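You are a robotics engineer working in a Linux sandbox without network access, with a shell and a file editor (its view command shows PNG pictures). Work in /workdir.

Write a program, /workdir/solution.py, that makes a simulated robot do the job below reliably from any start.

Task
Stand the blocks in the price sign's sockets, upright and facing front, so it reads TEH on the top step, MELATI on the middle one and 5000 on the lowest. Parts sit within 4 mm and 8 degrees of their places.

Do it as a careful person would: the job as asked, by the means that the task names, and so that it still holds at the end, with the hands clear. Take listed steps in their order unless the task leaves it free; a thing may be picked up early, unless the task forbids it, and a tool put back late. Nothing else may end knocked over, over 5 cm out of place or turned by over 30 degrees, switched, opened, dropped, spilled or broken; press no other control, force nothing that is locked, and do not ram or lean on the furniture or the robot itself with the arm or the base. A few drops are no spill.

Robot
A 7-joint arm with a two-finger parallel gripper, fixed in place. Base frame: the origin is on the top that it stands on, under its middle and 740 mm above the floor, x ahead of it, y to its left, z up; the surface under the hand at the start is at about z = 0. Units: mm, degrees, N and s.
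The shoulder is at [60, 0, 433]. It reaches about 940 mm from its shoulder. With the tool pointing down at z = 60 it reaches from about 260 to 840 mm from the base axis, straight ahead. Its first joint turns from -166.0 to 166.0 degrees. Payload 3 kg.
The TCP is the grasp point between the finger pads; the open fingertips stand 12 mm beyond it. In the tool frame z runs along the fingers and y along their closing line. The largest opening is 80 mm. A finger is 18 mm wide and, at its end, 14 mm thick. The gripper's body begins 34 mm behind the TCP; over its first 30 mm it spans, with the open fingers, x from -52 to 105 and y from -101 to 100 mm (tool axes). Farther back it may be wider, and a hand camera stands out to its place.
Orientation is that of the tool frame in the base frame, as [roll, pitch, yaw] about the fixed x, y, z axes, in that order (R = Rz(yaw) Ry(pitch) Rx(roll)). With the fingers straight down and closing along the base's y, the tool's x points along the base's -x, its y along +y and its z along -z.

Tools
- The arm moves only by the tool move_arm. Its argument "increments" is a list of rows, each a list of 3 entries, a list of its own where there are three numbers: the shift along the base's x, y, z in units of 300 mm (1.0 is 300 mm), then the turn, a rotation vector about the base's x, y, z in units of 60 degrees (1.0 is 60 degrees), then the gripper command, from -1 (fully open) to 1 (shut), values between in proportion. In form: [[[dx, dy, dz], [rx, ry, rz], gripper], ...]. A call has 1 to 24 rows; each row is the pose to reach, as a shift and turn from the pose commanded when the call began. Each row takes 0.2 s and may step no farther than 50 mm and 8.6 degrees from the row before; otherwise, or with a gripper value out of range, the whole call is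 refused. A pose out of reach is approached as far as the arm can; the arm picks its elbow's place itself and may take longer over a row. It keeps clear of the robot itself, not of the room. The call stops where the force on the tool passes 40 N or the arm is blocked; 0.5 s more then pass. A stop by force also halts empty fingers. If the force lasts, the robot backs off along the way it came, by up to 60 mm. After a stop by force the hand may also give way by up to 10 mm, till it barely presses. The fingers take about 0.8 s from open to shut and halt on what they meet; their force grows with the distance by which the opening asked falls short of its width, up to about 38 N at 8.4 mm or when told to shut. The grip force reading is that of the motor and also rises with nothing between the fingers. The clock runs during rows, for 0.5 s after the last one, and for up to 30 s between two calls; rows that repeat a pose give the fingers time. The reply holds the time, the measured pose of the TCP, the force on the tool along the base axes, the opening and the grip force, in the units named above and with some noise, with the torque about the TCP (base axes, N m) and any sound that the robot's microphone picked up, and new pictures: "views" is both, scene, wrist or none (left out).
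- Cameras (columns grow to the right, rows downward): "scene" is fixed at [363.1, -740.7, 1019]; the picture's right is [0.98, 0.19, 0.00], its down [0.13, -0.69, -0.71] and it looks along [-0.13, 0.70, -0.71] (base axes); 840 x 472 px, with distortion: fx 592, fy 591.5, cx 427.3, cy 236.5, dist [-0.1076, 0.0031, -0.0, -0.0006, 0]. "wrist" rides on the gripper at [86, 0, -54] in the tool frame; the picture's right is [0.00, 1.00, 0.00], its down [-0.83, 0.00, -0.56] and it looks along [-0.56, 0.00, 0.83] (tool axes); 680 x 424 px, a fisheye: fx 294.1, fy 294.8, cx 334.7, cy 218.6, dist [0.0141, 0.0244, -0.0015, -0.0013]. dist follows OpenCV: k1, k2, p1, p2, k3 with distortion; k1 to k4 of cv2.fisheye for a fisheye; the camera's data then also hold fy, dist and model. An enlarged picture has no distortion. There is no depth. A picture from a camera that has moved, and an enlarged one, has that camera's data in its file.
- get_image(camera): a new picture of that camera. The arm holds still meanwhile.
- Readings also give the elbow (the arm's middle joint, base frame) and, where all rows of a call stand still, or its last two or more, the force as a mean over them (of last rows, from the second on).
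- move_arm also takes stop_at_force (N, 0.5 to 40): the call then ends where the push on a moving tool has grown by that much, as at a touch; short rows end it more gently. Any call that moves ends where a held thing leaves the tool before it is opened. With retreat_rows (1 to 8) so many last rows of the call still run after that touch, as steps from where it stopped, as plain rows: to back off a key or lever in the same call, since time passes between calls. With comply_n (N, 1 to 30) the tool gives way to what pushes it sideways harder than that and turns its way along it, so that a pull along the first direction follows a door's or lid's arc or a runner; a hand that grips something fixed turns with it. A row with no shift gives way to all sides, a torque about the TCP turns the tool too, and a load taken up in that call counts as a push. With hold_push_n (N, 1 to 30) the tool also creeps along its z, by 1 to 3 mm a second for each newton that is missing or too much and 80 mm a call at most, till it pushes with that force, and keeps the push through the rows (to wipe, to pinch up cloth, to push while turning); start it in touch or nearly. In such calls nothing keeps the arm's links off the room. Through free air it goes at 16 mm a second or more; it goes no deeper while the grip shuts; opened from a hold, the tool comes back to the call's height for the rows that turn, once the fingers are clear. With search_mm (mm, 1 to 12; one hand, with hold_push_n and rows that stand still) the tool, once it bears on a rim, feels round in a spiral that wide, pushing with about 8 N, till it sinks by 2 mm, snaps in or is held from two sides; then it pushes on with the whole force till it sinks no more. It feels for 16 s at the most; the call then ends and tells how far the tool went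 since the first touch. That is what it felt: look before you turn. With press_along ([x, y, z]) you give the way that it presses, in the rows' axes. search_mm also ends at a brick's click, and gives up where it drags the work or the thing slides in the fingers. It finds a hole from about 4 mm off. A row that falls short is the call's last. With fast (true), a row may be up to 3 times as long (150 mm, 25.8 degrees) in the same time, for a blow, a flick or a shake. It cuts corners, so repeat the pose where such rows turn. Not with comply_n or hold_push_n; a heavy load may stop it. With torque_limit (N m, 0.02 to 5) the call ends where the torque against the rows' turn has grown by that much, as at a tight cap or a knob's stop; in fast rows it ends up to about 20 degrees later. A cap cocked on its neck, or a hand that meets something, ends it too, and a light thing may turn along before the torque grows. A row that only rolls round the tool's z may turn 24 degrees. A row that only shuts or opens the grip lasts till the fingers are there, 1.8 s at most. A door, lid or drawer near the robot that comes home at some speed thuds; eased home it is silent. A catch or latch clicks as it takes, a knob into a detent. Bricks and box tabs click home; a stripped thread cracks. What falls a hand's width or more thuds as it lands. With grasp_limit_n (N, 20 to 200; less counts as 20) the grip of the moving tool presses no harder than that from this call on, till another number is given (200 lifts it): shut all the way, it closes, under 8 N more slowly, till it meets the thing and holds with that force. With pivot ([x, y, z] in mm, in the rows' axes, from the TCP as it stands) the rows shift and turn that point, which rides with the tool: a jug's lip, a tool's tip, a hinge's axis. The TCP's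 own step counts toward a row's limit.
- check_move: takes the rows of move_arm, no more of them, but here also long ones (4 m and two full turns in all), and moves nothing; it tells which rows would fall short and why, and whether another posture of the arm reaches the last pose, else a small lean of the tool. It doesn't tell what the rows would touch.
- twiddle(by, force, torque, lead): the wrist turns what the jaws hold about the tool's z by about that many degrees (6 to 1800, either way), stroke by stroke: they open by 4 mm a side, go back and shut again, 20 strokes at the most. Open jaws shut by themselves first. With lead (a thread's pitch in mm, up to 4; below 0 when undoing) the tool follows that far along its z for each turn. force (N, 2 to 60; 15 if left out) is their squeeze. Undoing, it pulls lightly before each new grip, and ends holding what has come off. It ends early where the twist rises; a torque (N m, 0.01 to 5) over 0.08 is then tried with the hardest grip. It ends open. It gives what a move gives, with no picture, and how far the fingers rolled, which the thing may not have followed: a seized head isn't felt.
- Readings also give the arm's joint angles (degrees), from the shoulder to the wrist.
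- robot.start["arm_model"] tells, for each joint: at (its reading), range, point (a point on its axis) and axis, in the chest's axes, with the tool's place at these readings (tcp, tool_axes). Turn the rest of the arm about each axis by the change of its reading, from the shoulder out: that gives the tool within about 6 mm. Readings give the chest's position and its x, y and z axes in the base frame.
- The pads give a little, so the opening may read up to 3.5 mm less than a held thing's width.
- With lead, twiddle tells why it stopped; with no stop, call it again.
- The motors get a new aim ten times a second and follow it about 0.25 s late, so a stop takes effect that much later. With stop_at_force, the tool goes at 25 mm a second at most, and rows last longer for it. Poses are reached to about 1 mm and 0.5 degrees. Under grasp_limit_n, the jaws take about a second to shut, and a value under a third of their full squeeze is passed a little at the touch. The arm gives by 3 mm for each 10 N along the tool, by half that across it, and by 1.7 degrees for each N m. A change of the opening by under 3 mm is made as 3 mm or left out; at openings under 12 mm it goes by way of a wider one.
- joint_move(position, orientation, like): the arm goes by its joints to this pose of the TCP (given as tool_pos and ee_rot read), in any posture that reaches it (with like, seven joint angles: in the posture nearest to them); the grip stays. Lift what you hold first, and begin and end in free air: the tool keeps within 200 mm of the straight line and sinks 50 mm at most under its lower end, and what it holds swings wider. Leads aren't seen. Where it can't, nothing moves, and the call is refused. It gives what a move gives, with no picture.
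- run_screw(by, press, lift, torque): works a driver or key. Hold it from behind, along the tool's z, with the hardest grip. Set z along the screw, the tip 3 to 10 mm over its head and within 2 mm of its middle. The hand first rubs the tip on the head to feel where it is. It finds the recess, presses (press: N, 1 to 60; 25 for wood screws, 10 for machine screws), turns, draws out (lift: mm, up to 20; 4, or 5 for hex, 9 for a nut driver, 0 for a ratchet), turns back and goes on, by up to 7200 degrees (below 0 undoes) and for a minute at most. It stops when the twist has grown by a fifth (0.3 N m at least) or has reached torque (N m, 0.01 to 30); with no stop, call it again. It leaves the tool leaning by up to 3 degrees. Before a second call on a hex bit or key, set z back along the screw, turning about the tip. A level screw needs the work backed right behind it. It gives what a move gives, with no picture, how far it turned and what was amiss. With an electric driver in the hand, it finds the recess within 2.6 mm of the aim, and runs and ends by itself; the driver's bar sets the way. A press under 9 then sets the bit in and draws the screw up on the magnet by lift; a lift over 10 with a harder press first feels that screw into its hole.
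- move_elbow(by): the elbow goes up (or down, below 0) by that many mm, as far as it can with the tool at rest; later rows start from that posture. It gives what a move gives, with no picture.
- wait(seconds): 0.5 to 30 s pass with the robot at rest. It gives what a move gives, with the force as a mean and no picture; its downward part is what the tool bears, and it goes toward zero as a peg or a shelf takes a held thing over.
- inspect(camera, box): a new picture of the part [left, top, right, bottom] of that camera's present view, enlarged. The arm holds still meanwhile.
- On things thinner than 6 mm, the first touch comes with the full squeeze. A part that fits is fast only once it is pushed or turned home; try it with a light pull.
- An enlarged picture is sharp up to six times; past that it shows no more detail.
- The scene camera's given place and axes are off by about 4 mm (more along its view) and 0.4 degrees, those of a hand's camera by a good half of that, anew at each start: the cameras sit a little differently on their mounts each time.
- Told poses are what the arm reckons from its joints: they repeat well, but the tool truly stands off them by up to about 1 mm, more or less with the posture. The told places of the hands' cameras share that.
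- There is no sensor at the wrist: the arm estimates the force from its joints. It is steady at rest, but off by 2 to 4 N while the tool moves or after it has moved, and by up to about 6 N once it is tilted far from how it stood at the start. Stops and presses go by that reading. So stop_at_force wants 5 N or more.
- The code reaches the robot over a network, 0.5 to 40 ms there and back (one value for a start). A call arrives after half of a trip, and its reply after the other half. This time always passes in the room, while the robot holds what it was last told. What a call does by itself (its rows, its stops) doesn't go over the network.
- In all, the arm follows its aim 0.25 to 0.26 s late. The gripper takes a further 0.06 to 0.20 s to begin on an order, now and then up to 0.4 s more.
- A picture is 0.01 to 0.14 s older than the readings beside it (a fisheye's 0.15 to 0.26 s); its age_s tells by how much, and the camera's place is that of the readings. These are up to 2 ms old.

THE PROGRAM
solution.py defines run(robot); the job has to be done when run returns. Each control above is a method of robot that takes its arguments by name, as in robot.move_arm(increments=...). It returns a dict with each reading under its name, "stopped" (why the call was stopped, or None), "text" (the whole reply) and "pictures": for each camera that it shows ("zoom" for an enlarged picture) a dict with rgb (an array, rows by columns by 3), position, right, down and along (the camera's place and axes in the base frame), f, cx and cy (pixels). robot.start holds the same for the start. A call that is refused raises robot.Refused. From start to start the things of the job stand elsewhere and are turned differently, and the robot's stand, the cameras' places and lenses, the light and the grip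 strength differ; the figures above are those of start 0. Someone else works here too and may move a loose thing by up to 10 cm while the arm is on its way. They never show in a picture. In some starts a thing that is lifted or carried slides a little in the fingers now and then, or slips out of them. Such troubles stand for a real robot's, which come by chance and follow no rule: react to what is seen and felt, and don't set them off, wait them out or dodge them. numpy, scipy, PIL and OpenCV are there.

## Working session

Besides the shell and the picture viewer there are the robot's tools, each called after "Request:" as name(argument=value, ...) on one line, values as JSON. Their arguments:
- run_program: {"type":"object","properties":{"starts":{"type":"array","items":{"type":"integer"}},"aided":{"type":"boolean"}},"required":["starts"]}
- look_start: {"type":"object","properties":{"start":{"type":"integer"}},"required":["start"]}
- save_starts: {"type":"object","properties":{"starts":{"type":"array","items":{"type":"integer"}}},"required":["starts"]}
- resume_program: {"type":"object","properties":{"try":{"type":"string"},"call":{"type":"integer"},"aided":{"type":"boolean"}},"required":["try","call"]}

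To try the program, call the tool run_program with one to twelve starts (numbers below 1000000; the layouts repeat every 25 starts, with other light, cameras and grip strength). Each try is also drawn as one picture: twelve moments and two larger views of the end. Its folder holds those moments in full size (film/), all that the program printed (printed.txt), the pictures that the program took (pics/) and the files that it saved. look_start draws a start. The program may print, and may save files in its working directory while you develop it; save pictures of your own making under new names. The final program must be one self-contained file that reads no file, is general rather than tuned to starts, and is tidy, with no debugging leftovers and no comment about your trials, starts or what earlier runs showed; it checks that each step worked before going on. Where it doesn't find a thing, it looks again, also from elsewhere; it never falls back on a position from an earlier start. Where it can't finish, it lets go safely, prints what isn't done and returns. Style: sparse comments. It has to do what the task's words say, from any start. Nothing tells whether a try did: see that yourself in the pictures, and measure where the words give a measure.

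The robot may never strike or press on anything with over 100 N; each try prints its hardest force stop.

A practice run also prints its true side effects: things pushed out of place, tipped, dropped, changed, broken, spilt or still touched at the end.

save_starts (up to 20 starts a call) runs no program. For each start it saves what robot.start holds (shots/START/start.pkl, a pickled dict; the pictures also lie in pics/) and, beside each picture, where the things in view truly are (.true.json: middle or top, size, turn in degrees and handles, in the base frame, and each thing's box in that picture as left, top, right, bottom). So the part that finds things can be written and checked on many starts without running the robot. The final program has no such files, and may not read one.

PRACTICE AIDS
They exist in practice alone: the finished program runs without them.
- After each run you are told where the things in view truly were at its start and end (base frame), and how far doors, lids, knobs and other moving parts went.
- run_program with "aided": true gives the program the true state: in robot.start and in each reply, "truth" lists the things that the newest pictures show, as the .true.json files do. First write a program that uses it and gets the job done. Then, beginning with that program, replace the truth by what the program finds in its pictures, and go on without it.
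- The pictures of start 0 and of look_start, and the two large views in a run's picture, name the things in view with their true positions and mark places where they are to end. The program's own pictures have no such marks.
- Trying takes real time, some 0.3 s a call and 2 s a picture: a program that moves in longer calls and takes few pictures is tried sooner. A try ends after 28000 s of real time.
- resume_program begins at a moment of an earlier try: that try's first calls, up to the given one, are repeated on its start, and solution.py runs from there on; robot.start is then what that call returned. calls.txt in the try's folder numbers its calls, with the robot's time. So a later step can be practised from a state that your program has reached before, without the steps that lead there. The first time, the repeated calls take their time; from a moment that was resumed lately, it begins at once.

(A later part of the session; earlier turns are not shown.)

```bash
cd /workdir; wc -l parts/*.py; cat dev/build.sh; cat parts/a_geometry.py parts/b_kinematics.py
```

```text
  126 parts/a_geometry.py
  165 parts/b_kinematics.py
  300 parts/c_vision.py
  250 parts/d_scene.py
  156 parts/e_arm.py
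  187 parts/f_plan.py
  341 parts/g_job.py
 1525 total
#!/bin/sh
cd /workdir
if [ "$1" = final ]; then cat parts/*.py > solution.py; else cat parts/*.py dev/trace.py $1 dev/log.py > solution.py; fi
python3 -m py_compile solution.py && python3 -m pyflakes solution.py 2>/dev/null | head
"""Sets the letter and number blocks into the sockets of the stepped price sign."""
import itertools

import cv2
import numpy as np
from scipy.sparse.csgraph import dijkstra
from scipy.spatial.transform import Rotation

# Frames of blocks and stand: x in reading direction, y to the back, z up. Units: mm, degrees.
ROWS = ("5000", "MELATI", "TEH")  # lowest step first: the palm overhangs the steps above
BLOCK = np.array([15.0, 8.0, 27.0])  # half sizes
SOCKET_DEPTH = 12.0
SOCKET_PITCH = 38.0
STEP_LENGTH, STEP_DEPTH, STEP_TOPS = 250.0, 50.0, (26.0, 58.0, 90.0)
TRAY, TRAY_FLOOR, TRAY_RIM = np.array([120.0, 82.5]), 4.0, 13.0
SOCKETS = [(glyph, row, np.array([(i - (len(word) - 1) / 2) * SOCKET_PITCH,
                                  STEP_DEPTH * row - 58.0, STEP_TOPS[row]]))
           for row, word in enumerate(ROWS) for i, glyph in enumerate(word)]
UP = np.array([0.0, 0.0, 1.0])
CORNERS = np.array(list(itertools.product((-1.0, 1.0), repeat=3)))


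class Trouble(Exception):
    """A step didn't work; look again and try anew."""


# ---------------------------------------------------------------- geometry

def rot(axis, degrees):
    angle = np.radians(np.asarray(degrees, float))
    i, j = (axis + 1) % 3, (axis + 2) % 3
    R = np.zeros(angle.shape + (3, 3))
    R[..., axis, axis] = 1
    R[..., i, i] = R[..., j, j] = np.cos(angle)
    R[..., j, i] = np.sin(angle)
    R[..., i, j] = -np.sin(angle)
    return R


def frame(R=np.eye(3), p=(0, 0, 0)):
    R, p = np.asarray(R, float), np.asarray(p, float)
    T = np.zeros(np.broadcast_shapes(R.shape[:-2], p.shape[:-1]) + (4, 4))
    T[..., :3, :3], T[..., :3, 3], T[..., 3, 3] = R, p, 1
    return T


def inv(T):
    return np.linalg.inv(T)


def apply(T, points):
    return points @ np.swapaxes(T[..., :3, :3], -1, -2) + T[..., None, :3, 3]


def unit(v):
    return v / np.maximum(np.linalg.norm(v, axis=-1, keepdims=True), 1e-9)


def shifted(T, by):
    return frame(T[..., :3, :3], T[..., :3, 3] + by)


def nudged(T, change):
    """T shifted by change[:3] and turned about its own origin by the rotation vector change[3:]."""
    turn = Rotation.from_rotvec(change[..., 3:], degrees=True).as_matrix()
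    return frame(turn @ T[..., :3, :3], T[..., :3, 3] + change[..., :3])


def difference(A, B):
    """The change that nudges B to A."""
    turn = Rotation.from_matrix(A[:3, :3] @ B[:3, :3].T).as_rotvec(degrees=True)
    return np.r_[A[:3, 3] - B[:3, 3], turn]


def distance(A, B):
    return np.linalg.norm(A[..., :3, 3] - B[..., :3, 3], axis=-1)


def angle_between(a, b):
    return np.degrees(np.arccos(np.clip((unit(a) * unit(b)).sum(-1), -1, 1)))


def heading(v):
    return np.degrees(np.arctan2(v[1], v[0]))


def pointing_down(yaw, tilt=0.0, lean=0.0):
    return rot(2, yaw) @ rot(1, 180.0 + np.asarray(tilt)) @ rot(0, lean)


def box(low, high, T=np.eye(4)):
    low, high = np.array(low, float), np.array(high, float)
    return T @ frame(p=(low + high) / 2), np.abs(high - low) / 2


def stack(boxes):
    return (np.array([T for T, _ in boxes]).reshape(-1, 4, 4),
            np.array([half for _, half in boxes]).reshape(-1, 3))


def point_gap(points, T, half):
    local = np.einsum("...ij,...i->...j", T[..., :3, :3], points - T[..., :3, 3])
    over = np.abs(local) - half
    return np.linalg.norm(np.maximum(over, 0), axis=-1) + np.minimum(over.max(-1), 0)


def box_gap(TA, half_a, TB, half_b):
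    """Gap between pairs of boxes along their best separating axis."""
    A, B = TA[:, :3, :3].transpose(0, 2, 1), TB[:, :3, :3].transpose(0, 2, 1)
    axes = np.concatenate([A, B, np.cross(A[:, :, None], B[:, None]).reshape(-1, 9, 3)], 1)
    length = np.linalg.norm(axes, axis=-1)
    gap = (np.abs(axes @ (TA[:, :3, 3] - TB[:, :3, 3])[..., None])
           - np.abs(axes @ TA[:, :3, :3]) @ half_a[..., None]
           - np.abs(axes @ TB[:, :3, :3]) @ half_b[..., None])[..., 0]
    return np.where(length > 0.05, gap / np.maximum(length, 0.05), -np.inf).max(1)


def stand_boxes(T):
    return [box([-STEP_LENGTH / 2, STEP_DEPTH * (row - 1.5), 0],
                [STEP_LENGTH / 2, STEP_DEPTH * (row - 0.5), STEP_TOPS[row]], T) for row in range(3)]


def seat(stand, socket):
    """Pose of a block that stands in this socket."""
    return stand @ frame(p=SOCKETS[socket][2] + (BLOCK[2] - SOCKET_DEPTH) * UP)


# ---------------------------------------------------------------- the robot's body

SHOULDER = np.array([60.0, 0.0, 433.0])
UPPER_ARM = np.array([82.5, 0.0, 316.0])
FOREARM = np.array([-82.5, 0.0, 384.0])
WRIST_TO_TCP = np.array([-88.0, 0.0, 207.0])
JOINT_RANGE = np.array([[-160, 160], [-95, 95], [-160, 160], [35, 171], [-160, 160], [-29, 125], [-204, 114]])
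SMOOTH_STEP = np.array([40, 25, 40, 25, 25, 25, 10])
PLATE = box([-204, -136, 0], [144, 216, 100])
POLE = box([-210, 130, 100], [-126, 214, 1500])
TRUNK = box([-60, -90, 100], [150, 90, 500])
TABLE = box([-2000, -2000, -100], [2000, 2000, 0])
BODY_RADII = np.array([68, 62, 60, 60, 60, 60, 60, 60])
ARM_RADII = np.array([62, 62, 62, 60, 50, 35, 35, 50, 50, 48, 45])
OPEN = 80.0


def hand_boxes(opening):
    boxes = []
    for side in (1, -1):
        inner = side * opening / 2
        boxes += [box([-9, inner, -12], [9, inner + side * 14, 12]),
                  box([-11, inner + side * 2, -34], [11, inner + side * 27, -12])]
    return boxes + [box([-23, -101, -60], [23, 101, -34]), box([-32, -103, -112], [32, 103, -60]),
                    box([-52, -17, -82], [-28, 17, -45]), box([30, -7, -100], [90, 7, -68]),
                    box([-12, -13, -23], [12, 13, 0], frame(rot(1, -34), [86, 0, -54])),
                    box([-55, -104, -150], [55, 104, -112])]


def forward(q):
    """Tool pose, and the centres of balls that cover the trunk and the outer arm."""
    R1 = rot(2, q[..., 0])
    R3 = R1 @ rot(1, q[..., 1]) @ rot(2, q[..., 2])
    R5 = R3 @ rot(1, q[..., 3]) @ rot(2, q[..., 4])
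    R6 = R5 @ rot(1, q[..., 5])
    elbow = SHOULDER + R3 @ UPPER_ARM
    wrist = elbow + R3 @ rot(1, q[..., 3]) @ FOREARM
    body = np.stack([SHOULDER + R @ np.array(v, float) for R, v in (
        (R1, [0, 0, -290]), (R1, [0, 0, -215]), (R1, [0, 0, -140]), (R1, [0, -40, -70]),
        (R1, [0, -65, 0]), (R1, [0, 65, 0]), (R3, [0, 0, 100]), (R3, [0, 0, 190]))], -2)
    arm = np.stack([origin + R @ np.array(v, float) for origin, R, v in (
        (elbow, R3, [0, 55, 0]), (elbow, R3, [0, -55, 0]), (wrist, R5, [0, 0, -300]), (wrist, R5, [0, 0, -220]),
        (wrist, R5, [0, 45, -160]), (wrist, R5, [0, 80, -110]), (wrist, R5, [0, 90, -60]), (wrist, R5, [0, 75, 0]),
        (wrist, R5, [0, 0, 0]), (wrist, R6, [-88, 0, -35]), (wrist, R6, [-88, 0, 40]))], -2)
    return frame(R6 @ rot(2, q[..., 6]), wrist + R6 @ WRIST_TO_TCP), body, arm


def postures(T):
    """Joint angles that reach T, for a sweep of the last joint."""
    q7 = np.arange(JOINT_RANGE[6, 0], JOINT_RANGE[6, 1], 3.0)
    R6 = T[:3, :3] @ rot(2, -q7)
    reach = T[:3, 3] - R6 @ WRIST_TO_TCP - SHOULDER
    reach6 = np.einsum("nij,ni->nj", R6, reach)
    a, b = np.linalg.norm(UPPER_ARM), np.linalg.norm(FOREARM)
    straight = angle_between(UPPER_ARM, FOREARM)
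    with np.errstate(invalid="ignore"):
        q4 = straight + np.degrees(np.arccos(((reach ** 2).sum(1) - a * a - b * b) / (2 * a * b)))
        reach4 = rot(1, -q4) @ UPPER_ARM + FOREARM
        spread = np.arccos(reach4[:, 2] / np.hypot(reach6[:, 0], reach6[:, 2]))
    found = []
    for wrist, shoulder in itertools.product((1, -1), repeat=2):
        q6 = (np.degrees(wrist * spread - np.arctan2(reach6[:, 0], reach6[:, 2])) + 180) % 360 - 180
        reach5 = np.einsum("nij,nj->ni", rot(1, q6), reach6)
        q5 = (heading(reach4.T) - heading(reach5.T) + 180) % 360 - 180
        R3 = shoulder * R6 @ rot(1, -q6) @ rot(2, -q5) @ rot(1, -q4)
        q2 = shoulder * np.degrees(np.arccos(np.clip(shoulder * R3[:, 2, 2], -1, 1)))
        found.append(np.c_[heading(R3[:, :2, 2].T), q2, heading([-R3[:, 2, 0], R3[:, 2, 1]]), q4, q5, q6, q7])
    q = np.vstack(found)
    return q[((q >= JOINT_RANGE[:, 0]) & (q <= JOINT_RANGE[:, 1])).all(1)]


def awkwardness(q):
    room = np.minimum(q - JOINT_RANGE[:, 0], JOINT_RANGE[:, 1] - q)
    return (3 * np.maximum(10 - room, 0).sum(-1) + 0.3 * np.abs(q[..., 2]) + 0.3 * np.abs(q[..., 4])
            + np.maximum(-q[..., 1] - 20, 0))


class Space:
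    """Obstacles as boxes, and ways among them for the hand with what it holds."""

    FAR = 30.0

    def __init__(self, obstacles, opening, held=None):
        self.obstacles = stack(obstacles)
        self.hand = stack(hand_boxes(opening) + ([] if held is None else [(held, BLOCK)]))

    def hand_gap(self, T):
        parts, halves = T[:, None] @ self.hand[0], self.hand[1]
        rough = point_gap(parts[:, :, None, :3, 3], *self.obstacles) - np.linalg.norm(halves, axis=1)[:, None]
        i, j, k = np.nonzero(rough < self.FAR)
        gap = np.full(len(T), self.FAR)
        np.minimum.at(gap, i, box_gap(parts[i, j], halves[j], self.obstacles[0][k], self.obstacles[1][k]))
        return gap

    def arm_gap(self, q):
        T, body, arm = forward(q)
        room = point_gap(arm[:, :, None], *self.obstacles).min(2) - ARM_RADII - 10
        hand = point_gap(body[:, :, None], (T[:, None] @ self.hand[0])[:, None], self.hand[1]).min(2) - BODY_RADII
        own = np.linalg.norm(body[:, :, None] - arm[:, None, 4:], axis=-1) - BODY_RADII[:, None] - ARM_RADII[4:]
        return np.minimum.reduce([room.min(1), hand.min(1) - 25, own.min((1, 2)) - 22, arm[:, 0, 2] - 380])

    def posture(self, poses, near):
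        """Cost and joint angles at the first pose from which the arm gets smoothly through the others."""
        q = cost = None
        for T in poses[::-1]:
            later, later_cost, q = q, cost, postures(T)
            gap = self.arm_gap(q)
            q, gap = q[gap > 3], gap[gap > 3]
            if not len(q):
                return np.inf, None
            cost = awkwardness(q) + 2 * np.maximum(25 - gap, 0)
            if later is not None:
                step = np.abs(q[:, None] - later)
                onward = np.where((step < SMOOTH_STEP).all(-1), later_cost + 2 * step[..., 6], np.inf)
                cost = np.maximum(cost, onward.min(1))
        cost += 0.25 * np.linalg.norm(q - near, axis=1)
        return cost.min(), q[cost.argmin()] if np.isfinite(cost.min()) else None

    def hop_is_clear(self, a, b):
        q = np.linspace(a, b, int(np.abs(b - a).max() / 2.5) + 3)
        T = forward(q)[0]
        p = T[:, :3, 3]
        astray = np.linalg.norm(p - np.linspace(p[0], p[-1], len(p)), axis=1).max()
        if astray > 150 or p[:, 2].min() < min(p[0, 2], p[-1, 2]) - 35:
            return False
        if angle_between(T[:, :3, 2], -UP).max() > angle_between(T[[0, -1], :3, 2], -UP).max() + 25:
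            return False
        gap = np.minimum(self.hand_gap(T), self.arm_gap(q))
        need = np.minimum(gap[0] - 4 + 0.1 * distance(T, T[0]), gap[-1] - 4 + 0.1 * distance(T, T[-1]))
        return bool((gap >= np.minimum(need, 18)).all())

    def route(self, a, b):
        """Postures to go through from a to b, found lazily in a graph of raised postures."""
        if self.hop_is_clear(a, b):
            return [b]
        nodes = [a, b]
        for share, rise, radius in itertools.product((0, 0.25, 0.5, 0.75, 1), (25, 70, 150), (0, 340, 420)):
            q = a + share * (b - a)
            T = forward(q)[0]
            radial = (T[:3, 3] - SHOULDER) * [1, 1, 0]
            level = np.interp(share, [0, 1], forward(np.array([a, b]))[0][:, 2, 3])
            T = shifted(T, (level + rise - T[2, 3]) * UP + (radius > 0) * (radius * unit(radial) - radial))
            options = postures(T)
            if len(options) and self.hand_gap(T[None])[0] > 12:
                cost = np.linalg.norm(options - q, axis=1) + 5 * np.maximum(20 - self.arm_gap(options), 0)
                nodes.append(options[cost.argmin()])
        nodes = np.array(nodes)
        length = np.linalg.norm(nodes[:, None] - nodes, axis=-1) + 20
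        checked = set()
        while True:
            way = [1]
            before = dijkstra(length, indices=0, return_predecessors=True)[1]
            while way[0] > 0:
                way.insert(0, before[way[0]])
            if way[0] < 0:
                return None
            for i, j in zip(way, way[1:]):
                if (i, j) not in checked and not self.hop_is_clear(nodes[i], nodes[j]):
                    length[i, j] = 0
                    break
                checked.add((i, j))
            else:
                return list(nodes[way[1:]])
```

```bash
cd /workdir; cat parts/c_vision.py
```

```text
# ---------------------------------------------------------------- pictures

# Materials by log(R/G) and log(B/G), counted from the table's own values, and their spread.
MATERIALS = {"table": (0.0, 0.0, 0.06), "white": (-0.09, 0.12, 0.07), "yellow": (0.1, -0.85, 0.2),
             "stand": (0.19, -0.13, 0.07), "teal": (-0.78, 0.19, 0.15), "blue": (-0.46, 0.52, 0.13),
             "cloth": (-0.58, -0.11, 0.1)}
TABLE_TINT = np.array([0.12, -0.2])


def chroma(rgb):
    smooth = cv2.GaussianBlur(rgb.astype(np.float32), (0, 0), 0.9) + 4
    return np.log(smooth[..., [0, 2]] / smooth[..., 1:2])


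def table_tint(picture):
    """The most common tint near that of light wood: it gives the camera's colour cast."""
    tints = chroma(picture["rgb"])[::3, ::3].reshape(-1, 2)
    tint = TABLE_TINT
    for radius in (0.13, 0.1, 0.07, 0.05, 0.05):
        near = np.linalg.norm(tints - tint, axis=1) < radius
        tint = np.median(tints[near], axis=0) if near.any() else tint
    return tint


def told_pose(picture):
    axes = np.array([picture["right"], picture["down"], picture["along"]]).T
    return frame(Rotation.from_matrix(axes).as_matrix(), picture["position"])


def disc(radius):
    return cv2.getStructuringElement(cv2.MORPH_ELLIPSE, (2 * int(radius) + 1,) * 2)


def largest_patch(mask):
    count, labels, stats, _ = cv2.connectedComponentsWithStats(mask.astype(np.uint8))
    return labels == (1 + stats[1:, cv2.CC_STAT_AREA].argmax() if count > 1 else -1)


def sample(image, pixels):
    pixels = pixels.astype(np.float32)
    return cv2.remap(image, pixels[..., 0], pixels[..., 1], cv2.INTER_LINEAR, borderMode=cv2.BORDER_REPLICATE)


def hidden(points, eye, boxes, margin=0.0):
    """Whether one of the boxes stands between each point and the eye."""
    blocked = np.zeros(points.shape[:-1], bool)
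    for T, half in boxes:
        start = (eye - T[:3, 3]) @ T[:3, :3]
        way = (points - eye) @ T[:3, :3] + 1e-9
        a, b = (-half - margin - start) / way, (half + margin - start) / way
        blocked |= np.maximum(np.minimum(a, b).max(-1), 0) < np.minimum(np.maximum(a, b).min(-1), 1)
    return blocked


class View:
    """A picture of the hand camera, with its geometry and the material of each pixel."""

    def __init__(self, picture, reseat, tint, hand):
        self.told, self.pose, self.stacks = told_pose(picture), told_pose(picture) @ reseat, {}
        self.f = np.array([picture["f"], picture.get("fy", picture["f"])])
        self.centre = np.array([picture["cx"], picture["cy"]])
        self.lens = np.r_[picture["dist"][::-1], 1] if picture.get("model") == "fisheye" else None
        self.rgb = picture["rgb"].astype(np.float32)
        self.shade = np.log(cv2.GaussianBlur(self.rgb.sum(-1), (0, 0), 0.7) + 30)
        tints = chroma(self.rgb) - tint
        self.offness = {name: (np.hypot(tints[..., 0] - a, tints[..., 1] - b) / spread).astype(np.float32)
                        for name, (a, b, spread) in MATERIALS.items()}
        self.best = np.minimum(np.min(list(self.offness.values()), axis=0), 2.5)
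        grid = np.meshgrid(*[np.linspace(1, size - 2, size // 3) for size in self.rgb.shape[1::-1]])
        self.sights = self.rays(np.dstack(grid)) @ self.pose[:3, :3]
        self.valid = cv2.erode((self.rgb.max(-1) > 8).astype(np.uint8), disc(2)) & ~self.cover(hand, 2)

    @property
    def eye(self):
        return self.pose[:3, 3]

    def project(self, points):
        p = (points - self.eye) @ self.pose[:3, :3]
        if self.lens is None:
            return p[..., :2] / np.maximum(p[..., 2:], 1.0) * self.f + self.centre
        radius = np.hypot(p[..., :1], p[..., 1:2]) + 1e-9
        angle = np.minimum(np.arctan2(radius, p[..., 2:]), 1.45)
        return p[..., :2] * (angle * np.polyval(self.lens, angle ** 2) / radius) * self.f + self.centre

    def rays(self, pixels):
        p = (pixels - self.centre) / self.f
        if self.lens is not None:
            angles = np.linspace(0, 1.45, 300)
            radius = np.linalg.norm(p, axis=-1, keepdims=True)
            p = unit(p) * np.tan(np.interp(radius, angles * np.polyval(self.lens, angles ** 2), angles))
        return unit(np.concatenate([p, np.ones_like(p[..., :1])], -1) @ self.pose[:3, :3].T)

    def at_height(self, pixels, z):
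        rays = self.rays(pixels)
        return self.eye + rays * ((z - self.eye[2]) / np.minimum(rays[..., 2], -0.05))[..., None]

    def read(self, image, points):
        """The image's values where these points show; 0 outside."""
        pixels = np.rint(self.project(points)).astype(int)
        inside = np.clip(pixels, 0, np.array(image.shape[1::-1]) - 1)
        values = image[inside[..., 1], inside[..., 0]]
        values[(inside != pixels).any(-1)] = 0
        return values

    def mask(self, material):
        return (self.offness[material] <= self.best) & self.valid

    def layers(self, material):
        """For each pixel: whether it counts, how like this material it is, and its brightness."""
        if material not in self.stacks:
            likeness = np.exp((self.best ** 2 - np.maximum(self.offness[material], self.best) ** 2) / 4)
            self.stacks[material] = np.dstack([self.valid, likeness, self.shade])
        return self.stacks[material]

    def cover(self, boxes, margin):
        """Mask of the pixels that these boxes take up."""
        covered = hidden(self.eye + 2000 * self.sights @ self.pose[:3, :3].T, self.eye, boxes, margin)
        return cv2.resize(covered.astype(np.uint8), self.rgb.shape[1::-1])


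# ---------------------------------------------------------------- fitting shapes to pictures

class Shape:
    """Points along the convex edges of a prism, with the normals of the two faces that meet there."""

    def __init__(self, profile, length, spacing, rounding, solids, gloss=0.0):
        self.rounding, self.solids = rounding, solids
        self.gloss = gloss  # a face seen at a lower cosine than this mirrors its surroundings
        corners = np.array([[0, y, z] for y, z in profile], float)
        sides = np.roll(corners, -1, 0) - corners
        x = np.array([1.0, 0, 0])
        normals = unit(np.cross(sides, x))
        edges = [(corner + end * length / 2 * x, side, normal, end * x)
                 for corner, side, normal in zip(corners, sides, normals) for end in (-1, 1)]
        edges += [(corner - length / 2 * x, length * x, before, normal)
                  for corner, before, normal in zip(corners, np.roll(normals, 1, 0), normals)
                  if np.cross(before, normal)[0] > 0]
        samples = []
        for start, way, first, second in edges:
            count = 3 * max(1, round(np.linalg.norm(way) / spacing / 3))
            samples += [(start + (i + 0.7) / (count + 0.4) * way, unit(way), first, second) for i in range(count)]
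        self.samples = np.array(samples).transpose(1, 0, 2)

    def outline(self, T, eye, coarse=False):
        """Edge points, their outward directions across the line of sight, how many faces show at each,
        and whether one of these may have lost its colour."""
        points, tangents, first, second = self.samples[:, 1::3] if coarse else self.samples
        rays = unit(apply(inv(T), eye[None]) - points)
        cosines = np.array([(rays * first).sum(-1), (rays * second).sum(-1)])
        faces, glossy = (cosines > 0.03).sum(0), ((cosines > 0.03) & (cosines < self.gloss)).any(0)
        bulge = first + second
        across = unit(np.cross(tangents, rays))
        across *= np.sign((across * bulge).sum(-1, keepdims=True) + 1e-9)
        points = points + self.rounding * (np.where(faces[..., None] == 1, across, unit(bulge)) - bulge)
        return apply(T, points), across @ np.swapaxes(T[..., :3, :3], -1, -2), faces, glossy


def slab(low, high, spacing, rounding, gloss=0.0):
    profile = [(low[1], low[2]), (high[1], low[2]), (high[1], high[2]), (low[1], high[2])]
    return Shape(profile, high[0] - low[0], spacing, rounding, [box(low, high)], gloss)


STAIRS = [(-1.5 * STEP_DEPTH, 0), (1.5 * STEP_DEPTH, 0)] + [
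    (STEP_DEPTH * (row - back), STEP_TOPS[row]) for row in (2, 1, 0) for back in (0.5, 1.5)]
STAND_SHAPE = Shape(STAIRS, STEP_LENGTH, 8, 0, stand_boxes(np.eye(4)))
TRAY_SHAPE = slab([*-TRAY, TRAY_RIM - 3], [*TRAY, TRAY_RIM - 1], 8, 0)
BLOCK_SHAPE = slab(-BLOCK, BLOCK, 3, 0.6)
HELD_SHAPE = slab(-BLOCK, BLOCK, 3, 0.6, gloss=0.55)


def edge_offsets(view, shape, T, material, others, reach):
    """How far the picture's edges lie from those of the model: points, directions, offsets, weights."""
    points, across, faces, glossy = shape.outline(T, view.eye)
    keep = (faces > 0) & (view.read(view.valid, points) > 0) & ~hidden(points, view.eye, others, 0.7)
    keep &= ~hidden(points, view.eye, [(T @ part, half) for part, half in shape.solids], -1.0)
    points, across, faces, glossy = points[keep], across[keep], faces[keep], glossy[keep]
    pixel = np.linalg.norm(points - view.eye, axis=1) / view.f[0]
    if not keep.any():
        return points, across, pixel, pixel
    step = np.maximum(reach, 2 * pixel) / 14
    ticks = np.arange(-20, 21)
    track = view.project(points[:, None] + (step[:, None] * ticks)[..., None] * across[:, None])
    colour = np.log(sample(view.rgb, track) + 12)
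    slope = np.linalg.norm(colour[:, 8:-4] - colour[:, 4:-8], axis=-1)
    likeness = np.exp(-sample(view.offness[material], track) ** 2 / 8)
    inner, outer = likeness[:, :-12], likeness[:, 12:]
    gate = np.where(faces[:, None] == 1, inner * np.clip(0.15 + 2.5 * (inner - outer), 0, 1), 0.5 * inner * outer)
    peaks = (slope >= np.roll(slope, 1, 1)) & (slope >= np.roll(slope, -1, 1))
    peaks[:, [0, -1]] = False
    merit = peaks * np.maximum(gate, 0.4 * glossy[:, None]) * np.sqrt(slope) * np.exp(-(ticks[6:-6] / 14) ** 2)
    i, k = np.arange(len(points)), np.clip(merit.argmax(1), 1, 27)
    before, at, after = slope[i, k - 1], slope[i, k], slope[i, k + 1]
    offset = (k - 14 + np.clip(0.5 * (after - before) / (2 * at - before - after + 1e-6), -1, 1)) * step
    return points, across, offset, np.minimum(merit[i, k] / 0.2, 1) ** 2 / (0.3 + pixel ** 2)


def fit(views, shape, T, material, others, spread, reaches=(4, 3, 2, 1.5, 1.2), mount=np.zeros(6)):
    """Moves T till the model's edges lie on those in the pictures. spread is how far it may move
    along and about its own axes; mount is the same for the camera's seat on the hand."""
    start, reseated = T, np.eye(4)
    prior = 1 / np.maximum(np.r_[spread, mount], 1e-4) ** 2
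    for reach in reaches:
        rows, offsets, weights = [], [], []
        for view in views:
            points, across, offset, weight = edge_offsets(view, shape, T, material, others, reach)
            rows.append(np.hstack([sign * part @ F[:3, :3] for sign, F in ((1, T), (-1, view.pose))
                                   for part in (across, np.radians(np.cross(points - F[:3, 3], across)))]))
            offsets.append(offset)
            weights.append(weight)
        J, offset, weight = np.vstack(rows), np.concatenate(offsets), np.concatenate(weights) / 4
        moved = np.r_[difference(inv(start) @ T, np.eye(4)), difference(reseated, np.eye(4))]
        change = np.zeros(12)
        for scale in (1, 0.5, 0.3, 0.25):
            w = weight / (1 + ((offset - J @ change) / (scale * reach)) ** 2) ** 2
            change = np.linalg.solve((J.T * w) @ J + np.diag(prior), (J.T * w) @ offset - prior * moved)
        T = T @ nudged(np.eye(4), change[:6])
        if mount.any():
            reseated = reseated @ nudged(np.eye(4), change[6:])
            for view in views:
                view.pose = view.pose @ nudged(np.eye(4), change[6:])
    return T


def evidence(views, shape, T, material, others, width):
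    """How much of the shape's outline at T shows in the pictures, from 0 to 1, across each of its three axes."""
    found = sought = 1e-6
    for view in views:
        points, across, faces, glossy = shape.outline(T, view.eye, coarse=T.ndim > 2)
        span = np.linalg.norm(points[..., :1, :] - view.eye, axis=-1, keepdims=True)
        reach = np.maximum(width, 1.3 * span / view.f[0]) * across
        inner, outer = (view.read(view.layers(material), points + side * reach) for side in (-1, 1))
        weight = inner[..., 0] * outer[..., 0] * np.array([0, 1, 0.4])[faces] * ~hidden(points, view.eye, others)
        weight = weight[..., None] * (across @ T[..., :3, :3]) ** 2 * np.minimum(view.f[0] / span, 2)
        step = np.abs(inner[..., 2] - outer[..., 2])
        rim = np.minimum(np.maximum(inner[..., 1] - outer[..., 1], 0) + 2 * step, 1)
        crease = outer[..., 1] * np.minimum(0.4 + 5 * step, 1)
        contrast = np.minimum(np.abs(inner[..., 1] - outer[..., 1]) + 4 * step, 0.9)
        shown = np.maximum(inner[..., 1] * np.where(faces == 1, rim, crease), glossy * contrast)
        found += (weight * shown[..., None]).sum(-2)
        sought += weight.sum(-2)
    doubt = 0.02 * points.shape[-2]
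    overall = found.sum(-1, keepdims=True) / (sought.sum(-1, keepdims=True) + doubt)
    return (found + doubt * overall) / (sought + doubt)


def anneal(score, poses, spread, width, rounds=6, count=300):
    """Random search about the best of these poses, with shrinking steps along their own axes."""
    random = np.random.default_rng(0)
    for scale in np.geomspace(1, 0.25, rounds):
        best = poses[np.argsort(-score(poses, width * scale))[:count // 15]]
        steps = random.normal(size=(count, 6)) * spread * scale * random.uniform(0.2, 1, (count, 1))
        poses = np.concatenate([best, best[random.integers(len(best), size=count)] @ nudged(np.eye(4), steps)])
    return poses[score(poses, width * scale).argmax()]


# ---------------------------------------------------------------- reading glyphs

GLYPH_MIDDLE = 7.0
STROKES = {"T": [[-9, 11, 9, 11], [0, 11, 0, -11]], "L": [[-7, 11, -7, -11, 8, -11]], "I": [[0, 11, 0, -11]],
           "E": [[8, 10, -7, 10, -7, -10, 8, -10], [-7, 0, 6, 0]], "A": [[-8, -9, 0, 9, 8, -9], [-5, -4, 5, -4]],
           "H": [[-7, 9, -7, -9], [7, 9, 7, -9], [-7, 0, 7, 0]], "M": [[-8, -8, -8, 8, -6, 8, 0, -8, 6, 8, 8, 8, 8, -8]],
           "5": [[6, 11, -5, 11, -6, 1, -2, 3, 3, 3, 7, -1, 7, -7, 3, -11, -3, -11, -7, -7]],
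           "0": [[-2, 11, 2, 11, 6, 7, 7, 0, 6, -7, 2, -11, -2, -11, -6, -7, -7, 0, -6, 7, -2, 11]]}
FLIPS = frame(np.array([np.eye(3), rot(1, 180), rot(2, 180), rot(0, 180)]))


def material_of(glyph):
    return "yellow" if glyph.isdigit() else "white"


def template(glyph):
    image = np.zeros((57, 49), np.float32)
    for stroke in STROKES[glyph]:
        cv2.polylines(image, [np.reshape(stroke, (-1, 2)).astype(np.int32) * [2, -2] + [24, 28]], False, 1.0, 7)
    return cv2.GaussianBlur(image, (0, 0), 1.5)


def front_points(T):
    x, z = np.meshgrid(np.linspace(-14, 14, 57), GLYPH_MIDDLE + np.linspace(17, -17, 69))
    return apply(T, np.stack([x, np.full_like(x, -BLOCK[1]), z], -1))


def front_detail(view, T, others):
    """Pixels per mm in which the front of a block at T shows; 0 where it is hidden or turned away."""
    way, probes = view.eye - T[:3, 3], front_points(T)[6:-6:4, 6:-6:4]
    shown = (view.read(view.valid, probes) > 0) & ~hidden(probes, view.eye, others)
    facing = -unit(way) @ T[:3, 1]
    return facing * view.f[0] / np.linalg.norm(way) if facing > 0.3 and shown.mean() > 0.9 else 0


def read_front(view, T, material, others):
    """Match and glyph on the front of a block at T: 0 for a blank face, -1 where it doesn't show well."""
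    if front_detail(view, T, others) < 0.6:
        return -1, None
    ink = -np.log(sample(view.rgb, view.project(front_points(T)))[..., 1] + 10)
    if ink[6:-6, 6:-6].std() < 0.1:
        return 0, None
    return max((cv2.matchTemplate(ink, template(glyph), cv2.TM_CCOEFF_NORMED).max(), glyph)
               for glyph in STROKES if material_of(glyph) == material)
```

```bash
cd /workdir; cat parts/d_scene.py
```

```text
# ---------------------------------------------------------------- the things on the table

CELL = 5.0
GRID = np.stack(np.meshgrid(np.arange(-600, 1200, CELL), np.arange(-1000, 1100, CELL), [0.0]), -1)[:, :, 0]
STANCES = np.array([np.eye(3), rot(0, 90), rot(1, 90)])
SURE_OF_BLOCK, SURE_OF_STAND = 0.55, 0.35  # least evidence across any axis


def plan_view(views, materials, z):
    """Of the pictures that show each cell of the level z, the share with one of these materials there."""
    seen = sum(view.read(view.valid, GRID + z * UP).astype(int) for view in views)
    hits = sum(view.read(sum(map(view.mask, materials)), GRID + z * UP).astype(int) for view in views)
    return hits / np.maximum(seen, 1)


def main_patch(cells, radius):
    return largest_patch(cv2.morphologyEx(cells.astype(np.uint8), cv2.MORPH_OPEN, disc(radius / CELL)))


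def footprint(cells):
    """Frame, with x along the long side, and half sizes of the least rectangle round these cells."""
    centre, size, yaw = cv2.minAreaRect(GRID[cells][:, :2].astype(np.float32))
    return frame(rot(2, yaw + 90 * (size[1] > size[0])), [*centre, 0]), np.sort(size)[::-1] / 2


def tray_boxes(T):
    x, y = TRAY
    return ([box([-x, -y, 0], [x, y, TRAY_FLOOR], T)]
            + [box([-x, side * y, 0], [x, side * (y - 4), TRAY_RIM], T) for side in (-1, 1)]
            + [box([side * x, -y, 0], [side * (x - 4), y, TRAY_RIM], T) for side in (-1, 1)]
            + [box([8 - x, rail - 4, 0], [x - 8, rail + 4, 12], T) for rail in (-54.5, -30.5, 30.5, 54.5)])


def settle(views, shape, T, material):
    """The better fit of a large thing's two ways round."""
    fits = [fit(views, shape, T @ frame(rot(2, turn)), material, [], [25, 25, 0, 0, 0, 10], (14, 9, 6, 4, 3))
            for turn in (0, 180)]
    return max(fits, key=lambda pose: evidence(views, shape, pose, material, [], 4).mean())


def gap_to(T, boxes):
    """Least gap between a block at T and these boxes."""
    others, halves = stack(boxes)
    return box_gap(others, halves, np.broadcast_to(T, others.shape), np.broadcast_to(BLOCK, halves.shape)).min()


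class Block:
    def __init__(self, pose, material):
        self.pose, self.material = pose, material
        self.glyph, self.match = None, 0.76
        self.backed = False  # its blank back has been seen: the pose is right, but maybe upside down

    def fronts(self):
        """The poses that it may have as long as its glyph isn't known, upside down ones aside."""
        return [self.pose] if self.backed else [self.pose, self.pose @ FLIPS[2]]

    def read(self, view, others):
        for flip in FLIPS[:2] if self.backed or self.glyph else FLIPS:
            match, glyph = read_front(view, self.pose @ flip, self.material, others)
            if match > self.match:
                self.pose, self.match, self.glyph = self.pose @ flip, match, glyph
                return self.read(view, others)
            if match == 0 and not (self.backed or self.glyph):
                self.pose, self.backed = self.pose @ flip @ FLIPS[2], True
                return


class Scene:
    """What lies where on the table, from pictures of the whole of it."""

    def __init__(self, views):
        table = main_patch(plan_view(views, ["table", "stand", "teal", "blue"], 0) > 0.5, 25)
        if not table.any():
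            raise Trouble("the table isn't in sight")
        self.table = cv2.convexHull(GRID[table][:, :2].astype(np.float32))[:, 0]
        self.on_table = self.inside(GRID) > 0
        T, half = footprint(table)
        far = -np.sign(inv(T)[1, 3])
        wall = box([-1500, far * half[1], 0], [1500, far * 1500, 1500], T)
        self.room, self.clutter, self.blocks = [PLATE, POLE, TABLE, wall], [], []
        self.bare = plan_view(views, ["table"], 0) > 0.5
        self.stand = self.find(views, STAND_SHAPE, "stand")
        if self.stand is None:
            raise Trouble("the stand isn't in sight")
        self.trays = []

    def patch(self, views, material, z):
        cells = (plan_view(views, [material], z) >= 0.5) & self.on_table
        return main_patch(cv2.morphologyEx(cells.astype(np.uint8), cv2.MORPH_CLOSE, disc(3)), 20)

    def find(self, views, shape, material):
        """Pose of a large thing that stands on the table, or None."""
        cells = self.patch(views, material, 10)
        if not cells.any():
            return None
        random = np.random.default_rng(0)
        places = np.median(GRID[cells], axis=0) + random.normal(size=(900, 3)) * [22, 22, 0]
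        rough = anneal(lambda T, width: evidence(views, shape, T, material, [], width).mean(-1),
                       frame(rot(2, random.uniform(0, 360, 900)), places), np.array([12, 12, 0, 0, 0, 6]), 14)
        return settle(views, shape, rough, material)

    def add_trays(self, views):
        self.trays = [T for name in ("teal", "blue") for T in [self.find(views, TRAY_SHAPE, name)] if T is not None]

    def add_clutter(self, views):
        cells = self.patch(views, "cloth", 25)
        if cells.any():
            T, half = footprint(cells)
            self.clutter = [box([*-half, 0], [*half, 70], T), box([*-0.75 * half, 70], [*0.75 * half, 140], T)]

    def inside(self, points):
        """How far these points lie within the table's outline."""
        normals = unit(np.roll(self.table, -1, 0) - self.table)[:, ::-1] * [-1, 1]
        return (points[..., :2] @ normals.T - (self.table * normals).sum(1)).min(-1)

    def solids(self, without=None):
        return stand_boxes(self.stand) + [(block.pose, BLOCK) for block in self.blocks if block is not without]

    def obstacles(self, without=None):
        return self.room + self.clutter + [part for T in self.trays for part in tray_boxes(T)] + self.solids(without)

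    def blinds(self, without=None):
        """What hides a block's edges, or would be taken for them."""
        return self.solids(without) + [box([*-TRAY, 0], [*TRAY, TRAY_RIM], T) for T in self.trays]

    def ground(self, points):
        """Height of what would bear a block at these points."""
        height = np.zeros(points.shape[:-1])
        for T, half in [tray_boxes(T)[0] for T in self.trays] + stand_boxes(self.stand) + [PLATE]:
            over = (np.abs((points - T[:3, 3]) @ T[:3, :2]) < half[:2]).all(-1)
            height[over] = T[2, 3] + half[2]
        return height

    def socket_of(self, block):
        """The socket in which this block stands as the sign needs it, or None."""
        for k, (glyph, _, _) in enumerate(SOCKETS):
            off = difference(block.pose, seat(self.stand, k))
            if block.glyph == glyph and np.linalg.norm(off[:3]) < 3.5 and np.linalg.norm(off[3:]) < 7:
                return k
        return None

    def check_stand(self, view, others, adopt):
        """Fits the stand to a close picture, which has to show it still there."""
        others = others + [(block.pose, BLOCK) for block in self.blocks]
        T = fit([view], STAND_SHAPE, self.stand, "stand", others, [3, 3, 0, 0, 0, 1.5])
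        if evidence([view], STAND_SHAPE, T, "stand", others, 2)[:2].min() < SURE_OF_STAND:
            raise Trouble("the stand is no longer where it was")
        if adopt:
            for block in self.blocks:
                if self.ground(block.pose[None, :3, 3])[0] in STEP_TOPS:
                    block.pose = T @ inv(self.stand) @ block.pose
            self.stand = T

    def strays(self, view):
        """Patches in a block's colour that no known block explains, widest first: pixel and material."""
        table = view.mask("table") > 0
        bright = view.shade > (np.median(view.shade[table]) - 0.25 if table.any() else 0)
        free = 1 - view.cover([(block.pose, BLOCK) for block in self.blocks] + [POLE, TRUNK], 2.5)
        found = []
        for material, mask in (("white", view.mask("white") & bright), ("yellow", view.mask("yellow"))):
            depth = cv2.distanceTransform(np.pad(mask & free, 1), cv2.DIST_L2, 5)[1:-1, 1:-1]
            pixels = np.argwhere((depth >= 2) & (depth == cv2.dilate(depth, disc(4))))[:, ::-1]
            span = np.linalg.norm(view.at_height(pixels, 30) - view.eye, axis=1)
            widths = 2 * depth[pixels[:, 1], pixels[:, 0]] * span / view.f[0]
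            keep = (widths > 9) & (widths < 60) & (self.inside(view.at_height(pixels, 0)) > 25)
            found += [(width, pixel, material) for width, pixel in zip(widths[keep], pixels[keep])]
        return [stray[1:] for stray in sorted(found, key=lambda stray: -stray[0])]

    def at_rest(self, T, eye):
        """The pose near T, on the line of sight, in which a block lies level or stands in a socket."""
        axis = np.abs(T[2, :3]).argmax()
        lean = np.cross(T[:3, axis] * np.sign(T[2, axis]), UP)
        ground = self.ground(T[None, :3, 3])[0]
        rise = ground + BLOCK[axis] - T[2, 3]
        if axis == 2 and ground in STEP_TOPS and rise > SOCKET_DEPTH - 3:
            rise -= SOCKET_DEPTH
        sight = eye - T[:3, 3]
        return nudged(T, np.r_[sight * rise / sight[2], np.degrees(lean)])

    def refit(self, block, views):
        """Fits a block to these pictures, and tells whether it is there."""
        model = block.material, self.blinds(block)
        T = fit(views, BLOCK_SHAPE, block.pose, *model, [4] * 6)
        level = self.at_rest(T, views[0].eye)
        if (np.abs(difference(level, T)) < 11).all():
            upward = np.abs(level[2, :3]).round()
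            level = fit(views, BLOCK_SHAPE, level, *model, np.r_[4 - 4 * upward, 4 * upward])
            scores = [evidence(views, BLOCK_SHAPE, pose, *model, 0.9).mean() for pose in (level, T)]
            T = level if scores[0] > scores[1] - 0.08 else T
        there = evidence(views, BLOCK_SHAPE, T, *model, 1.4).min() > SURE_OF_BLOCK
        if there:
            block.pose = T
        return there

    def search(self, views, pixel, material):
        """The likeliest pose for a block that shows at this pixel of the first picture."""
        random, count, view = np.random.default_rng(len(self.blocks)), 1500, views[0]
        tilts = Rotation.from_rotvec(random.normal(size=(count, 3)) * (random.random((count, 1)) < 0.25) * 0.4)
        R = tilts.as_matrix() @ rot(2, random.uniform(0, 180, count)) @ STANCES[random.integers(3, size=count)]
        half_height = np.abs(R[:, 2]) @ BLOCK
        ground = self.ground(view.at_height(pixel, random.uniform(0, 130, count))) + random.choice([0, 0, 0, 8], count)
        places = view.at_height(pixel, ground + half_height * random.uniform(0.8, 2, count))
        places = np.c_[places[:, :2] + random.normal(size=(count, 2)) * 5, ground + half_height]
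        others = [part for part in self.solids() if point_gap(places, *part).min() < 40]

        def score(T, width):
            corners = apply(T, CORNERS * (BLOCK - 2))
            clearance = (corners[..., 2] - self.ground(corners)).min(-1)
            astray = np.linalg.norm(np.cross(T[:, :3, 3] - view.eye, view.rays(pixel)), axis=-1) > 30
            unlikely = 0.005 * np.clip(np.abs(clearance - 6) - 5, 0, 20) + astray
            return evidence(views, BLOCK_SHAPE, T, material, others, width).mean(-1) - unlikely

        return anneal(score, frame(R, places), np.array([3, 3, 3, 6, 6, 6]), 5)

    def add_blocks(self, view, earlier):
        """Finds the blocks that this picture shows and that aren't read yet."""
        unread = [block for block in self.blocks
                  if not block.glyph and view.read(view.valid, apply(block.pose, CORNERS * BLOCK)).all()]
        doubtful = [block for block in unread if not block.backed]
        self.blocks = [block for block in self.blocks if block not in doubtful]
        for k, (glyph, _, _) in enumerate(SOCKETS):
            T, material = seat(self.stand, k), material_of(glyph)
            top = apply(T, BLOCK * [[0, 0, 1]])
            if view.read(view.mask(material), top)[0]:
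                self.admit(Block(T, material), [view] + sharpest(earlier, top))
        tried = []
        while len(tried) < 16:
            strays = [(pixel, material) for pixel, material in self.strays(view)
                      if all(angle_between(view.rays(pixel), ray) > 2 for ray in tried)]
            if not strays:
                break
            pixel, material = strays[0]
            tried.append(view.rays(pixel))
            views = [view] + sharpest(earlier, view.at_height(pixel[None], 40))
            self.admit(Block(self.search(views, pixel, material), material), views)
        for block in unread:
            (self.refit if block.backed else self.admit)(block, [view] + sharpest(earlier, block.pose[None, :3, 3]))

    def admit(self, block, views):
        others = [(other.pose, BLOCK) for other in self.blocks] + [TABLE]
        if gap_to(block.pose, others) > -7 and self.refit(block, views) and gap_to(block.pose, others) > -3.5:
            self.blocks.append(block)


def sharpest(views, point):
    """The three pictures that show this point best."""
    showing = [view for view in views if view.read(view.valid, point)[0]]
    return sorted(showing, key=lambda view: np.linalg.norm(point - view.eye) / view.f[0])[:3]
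```

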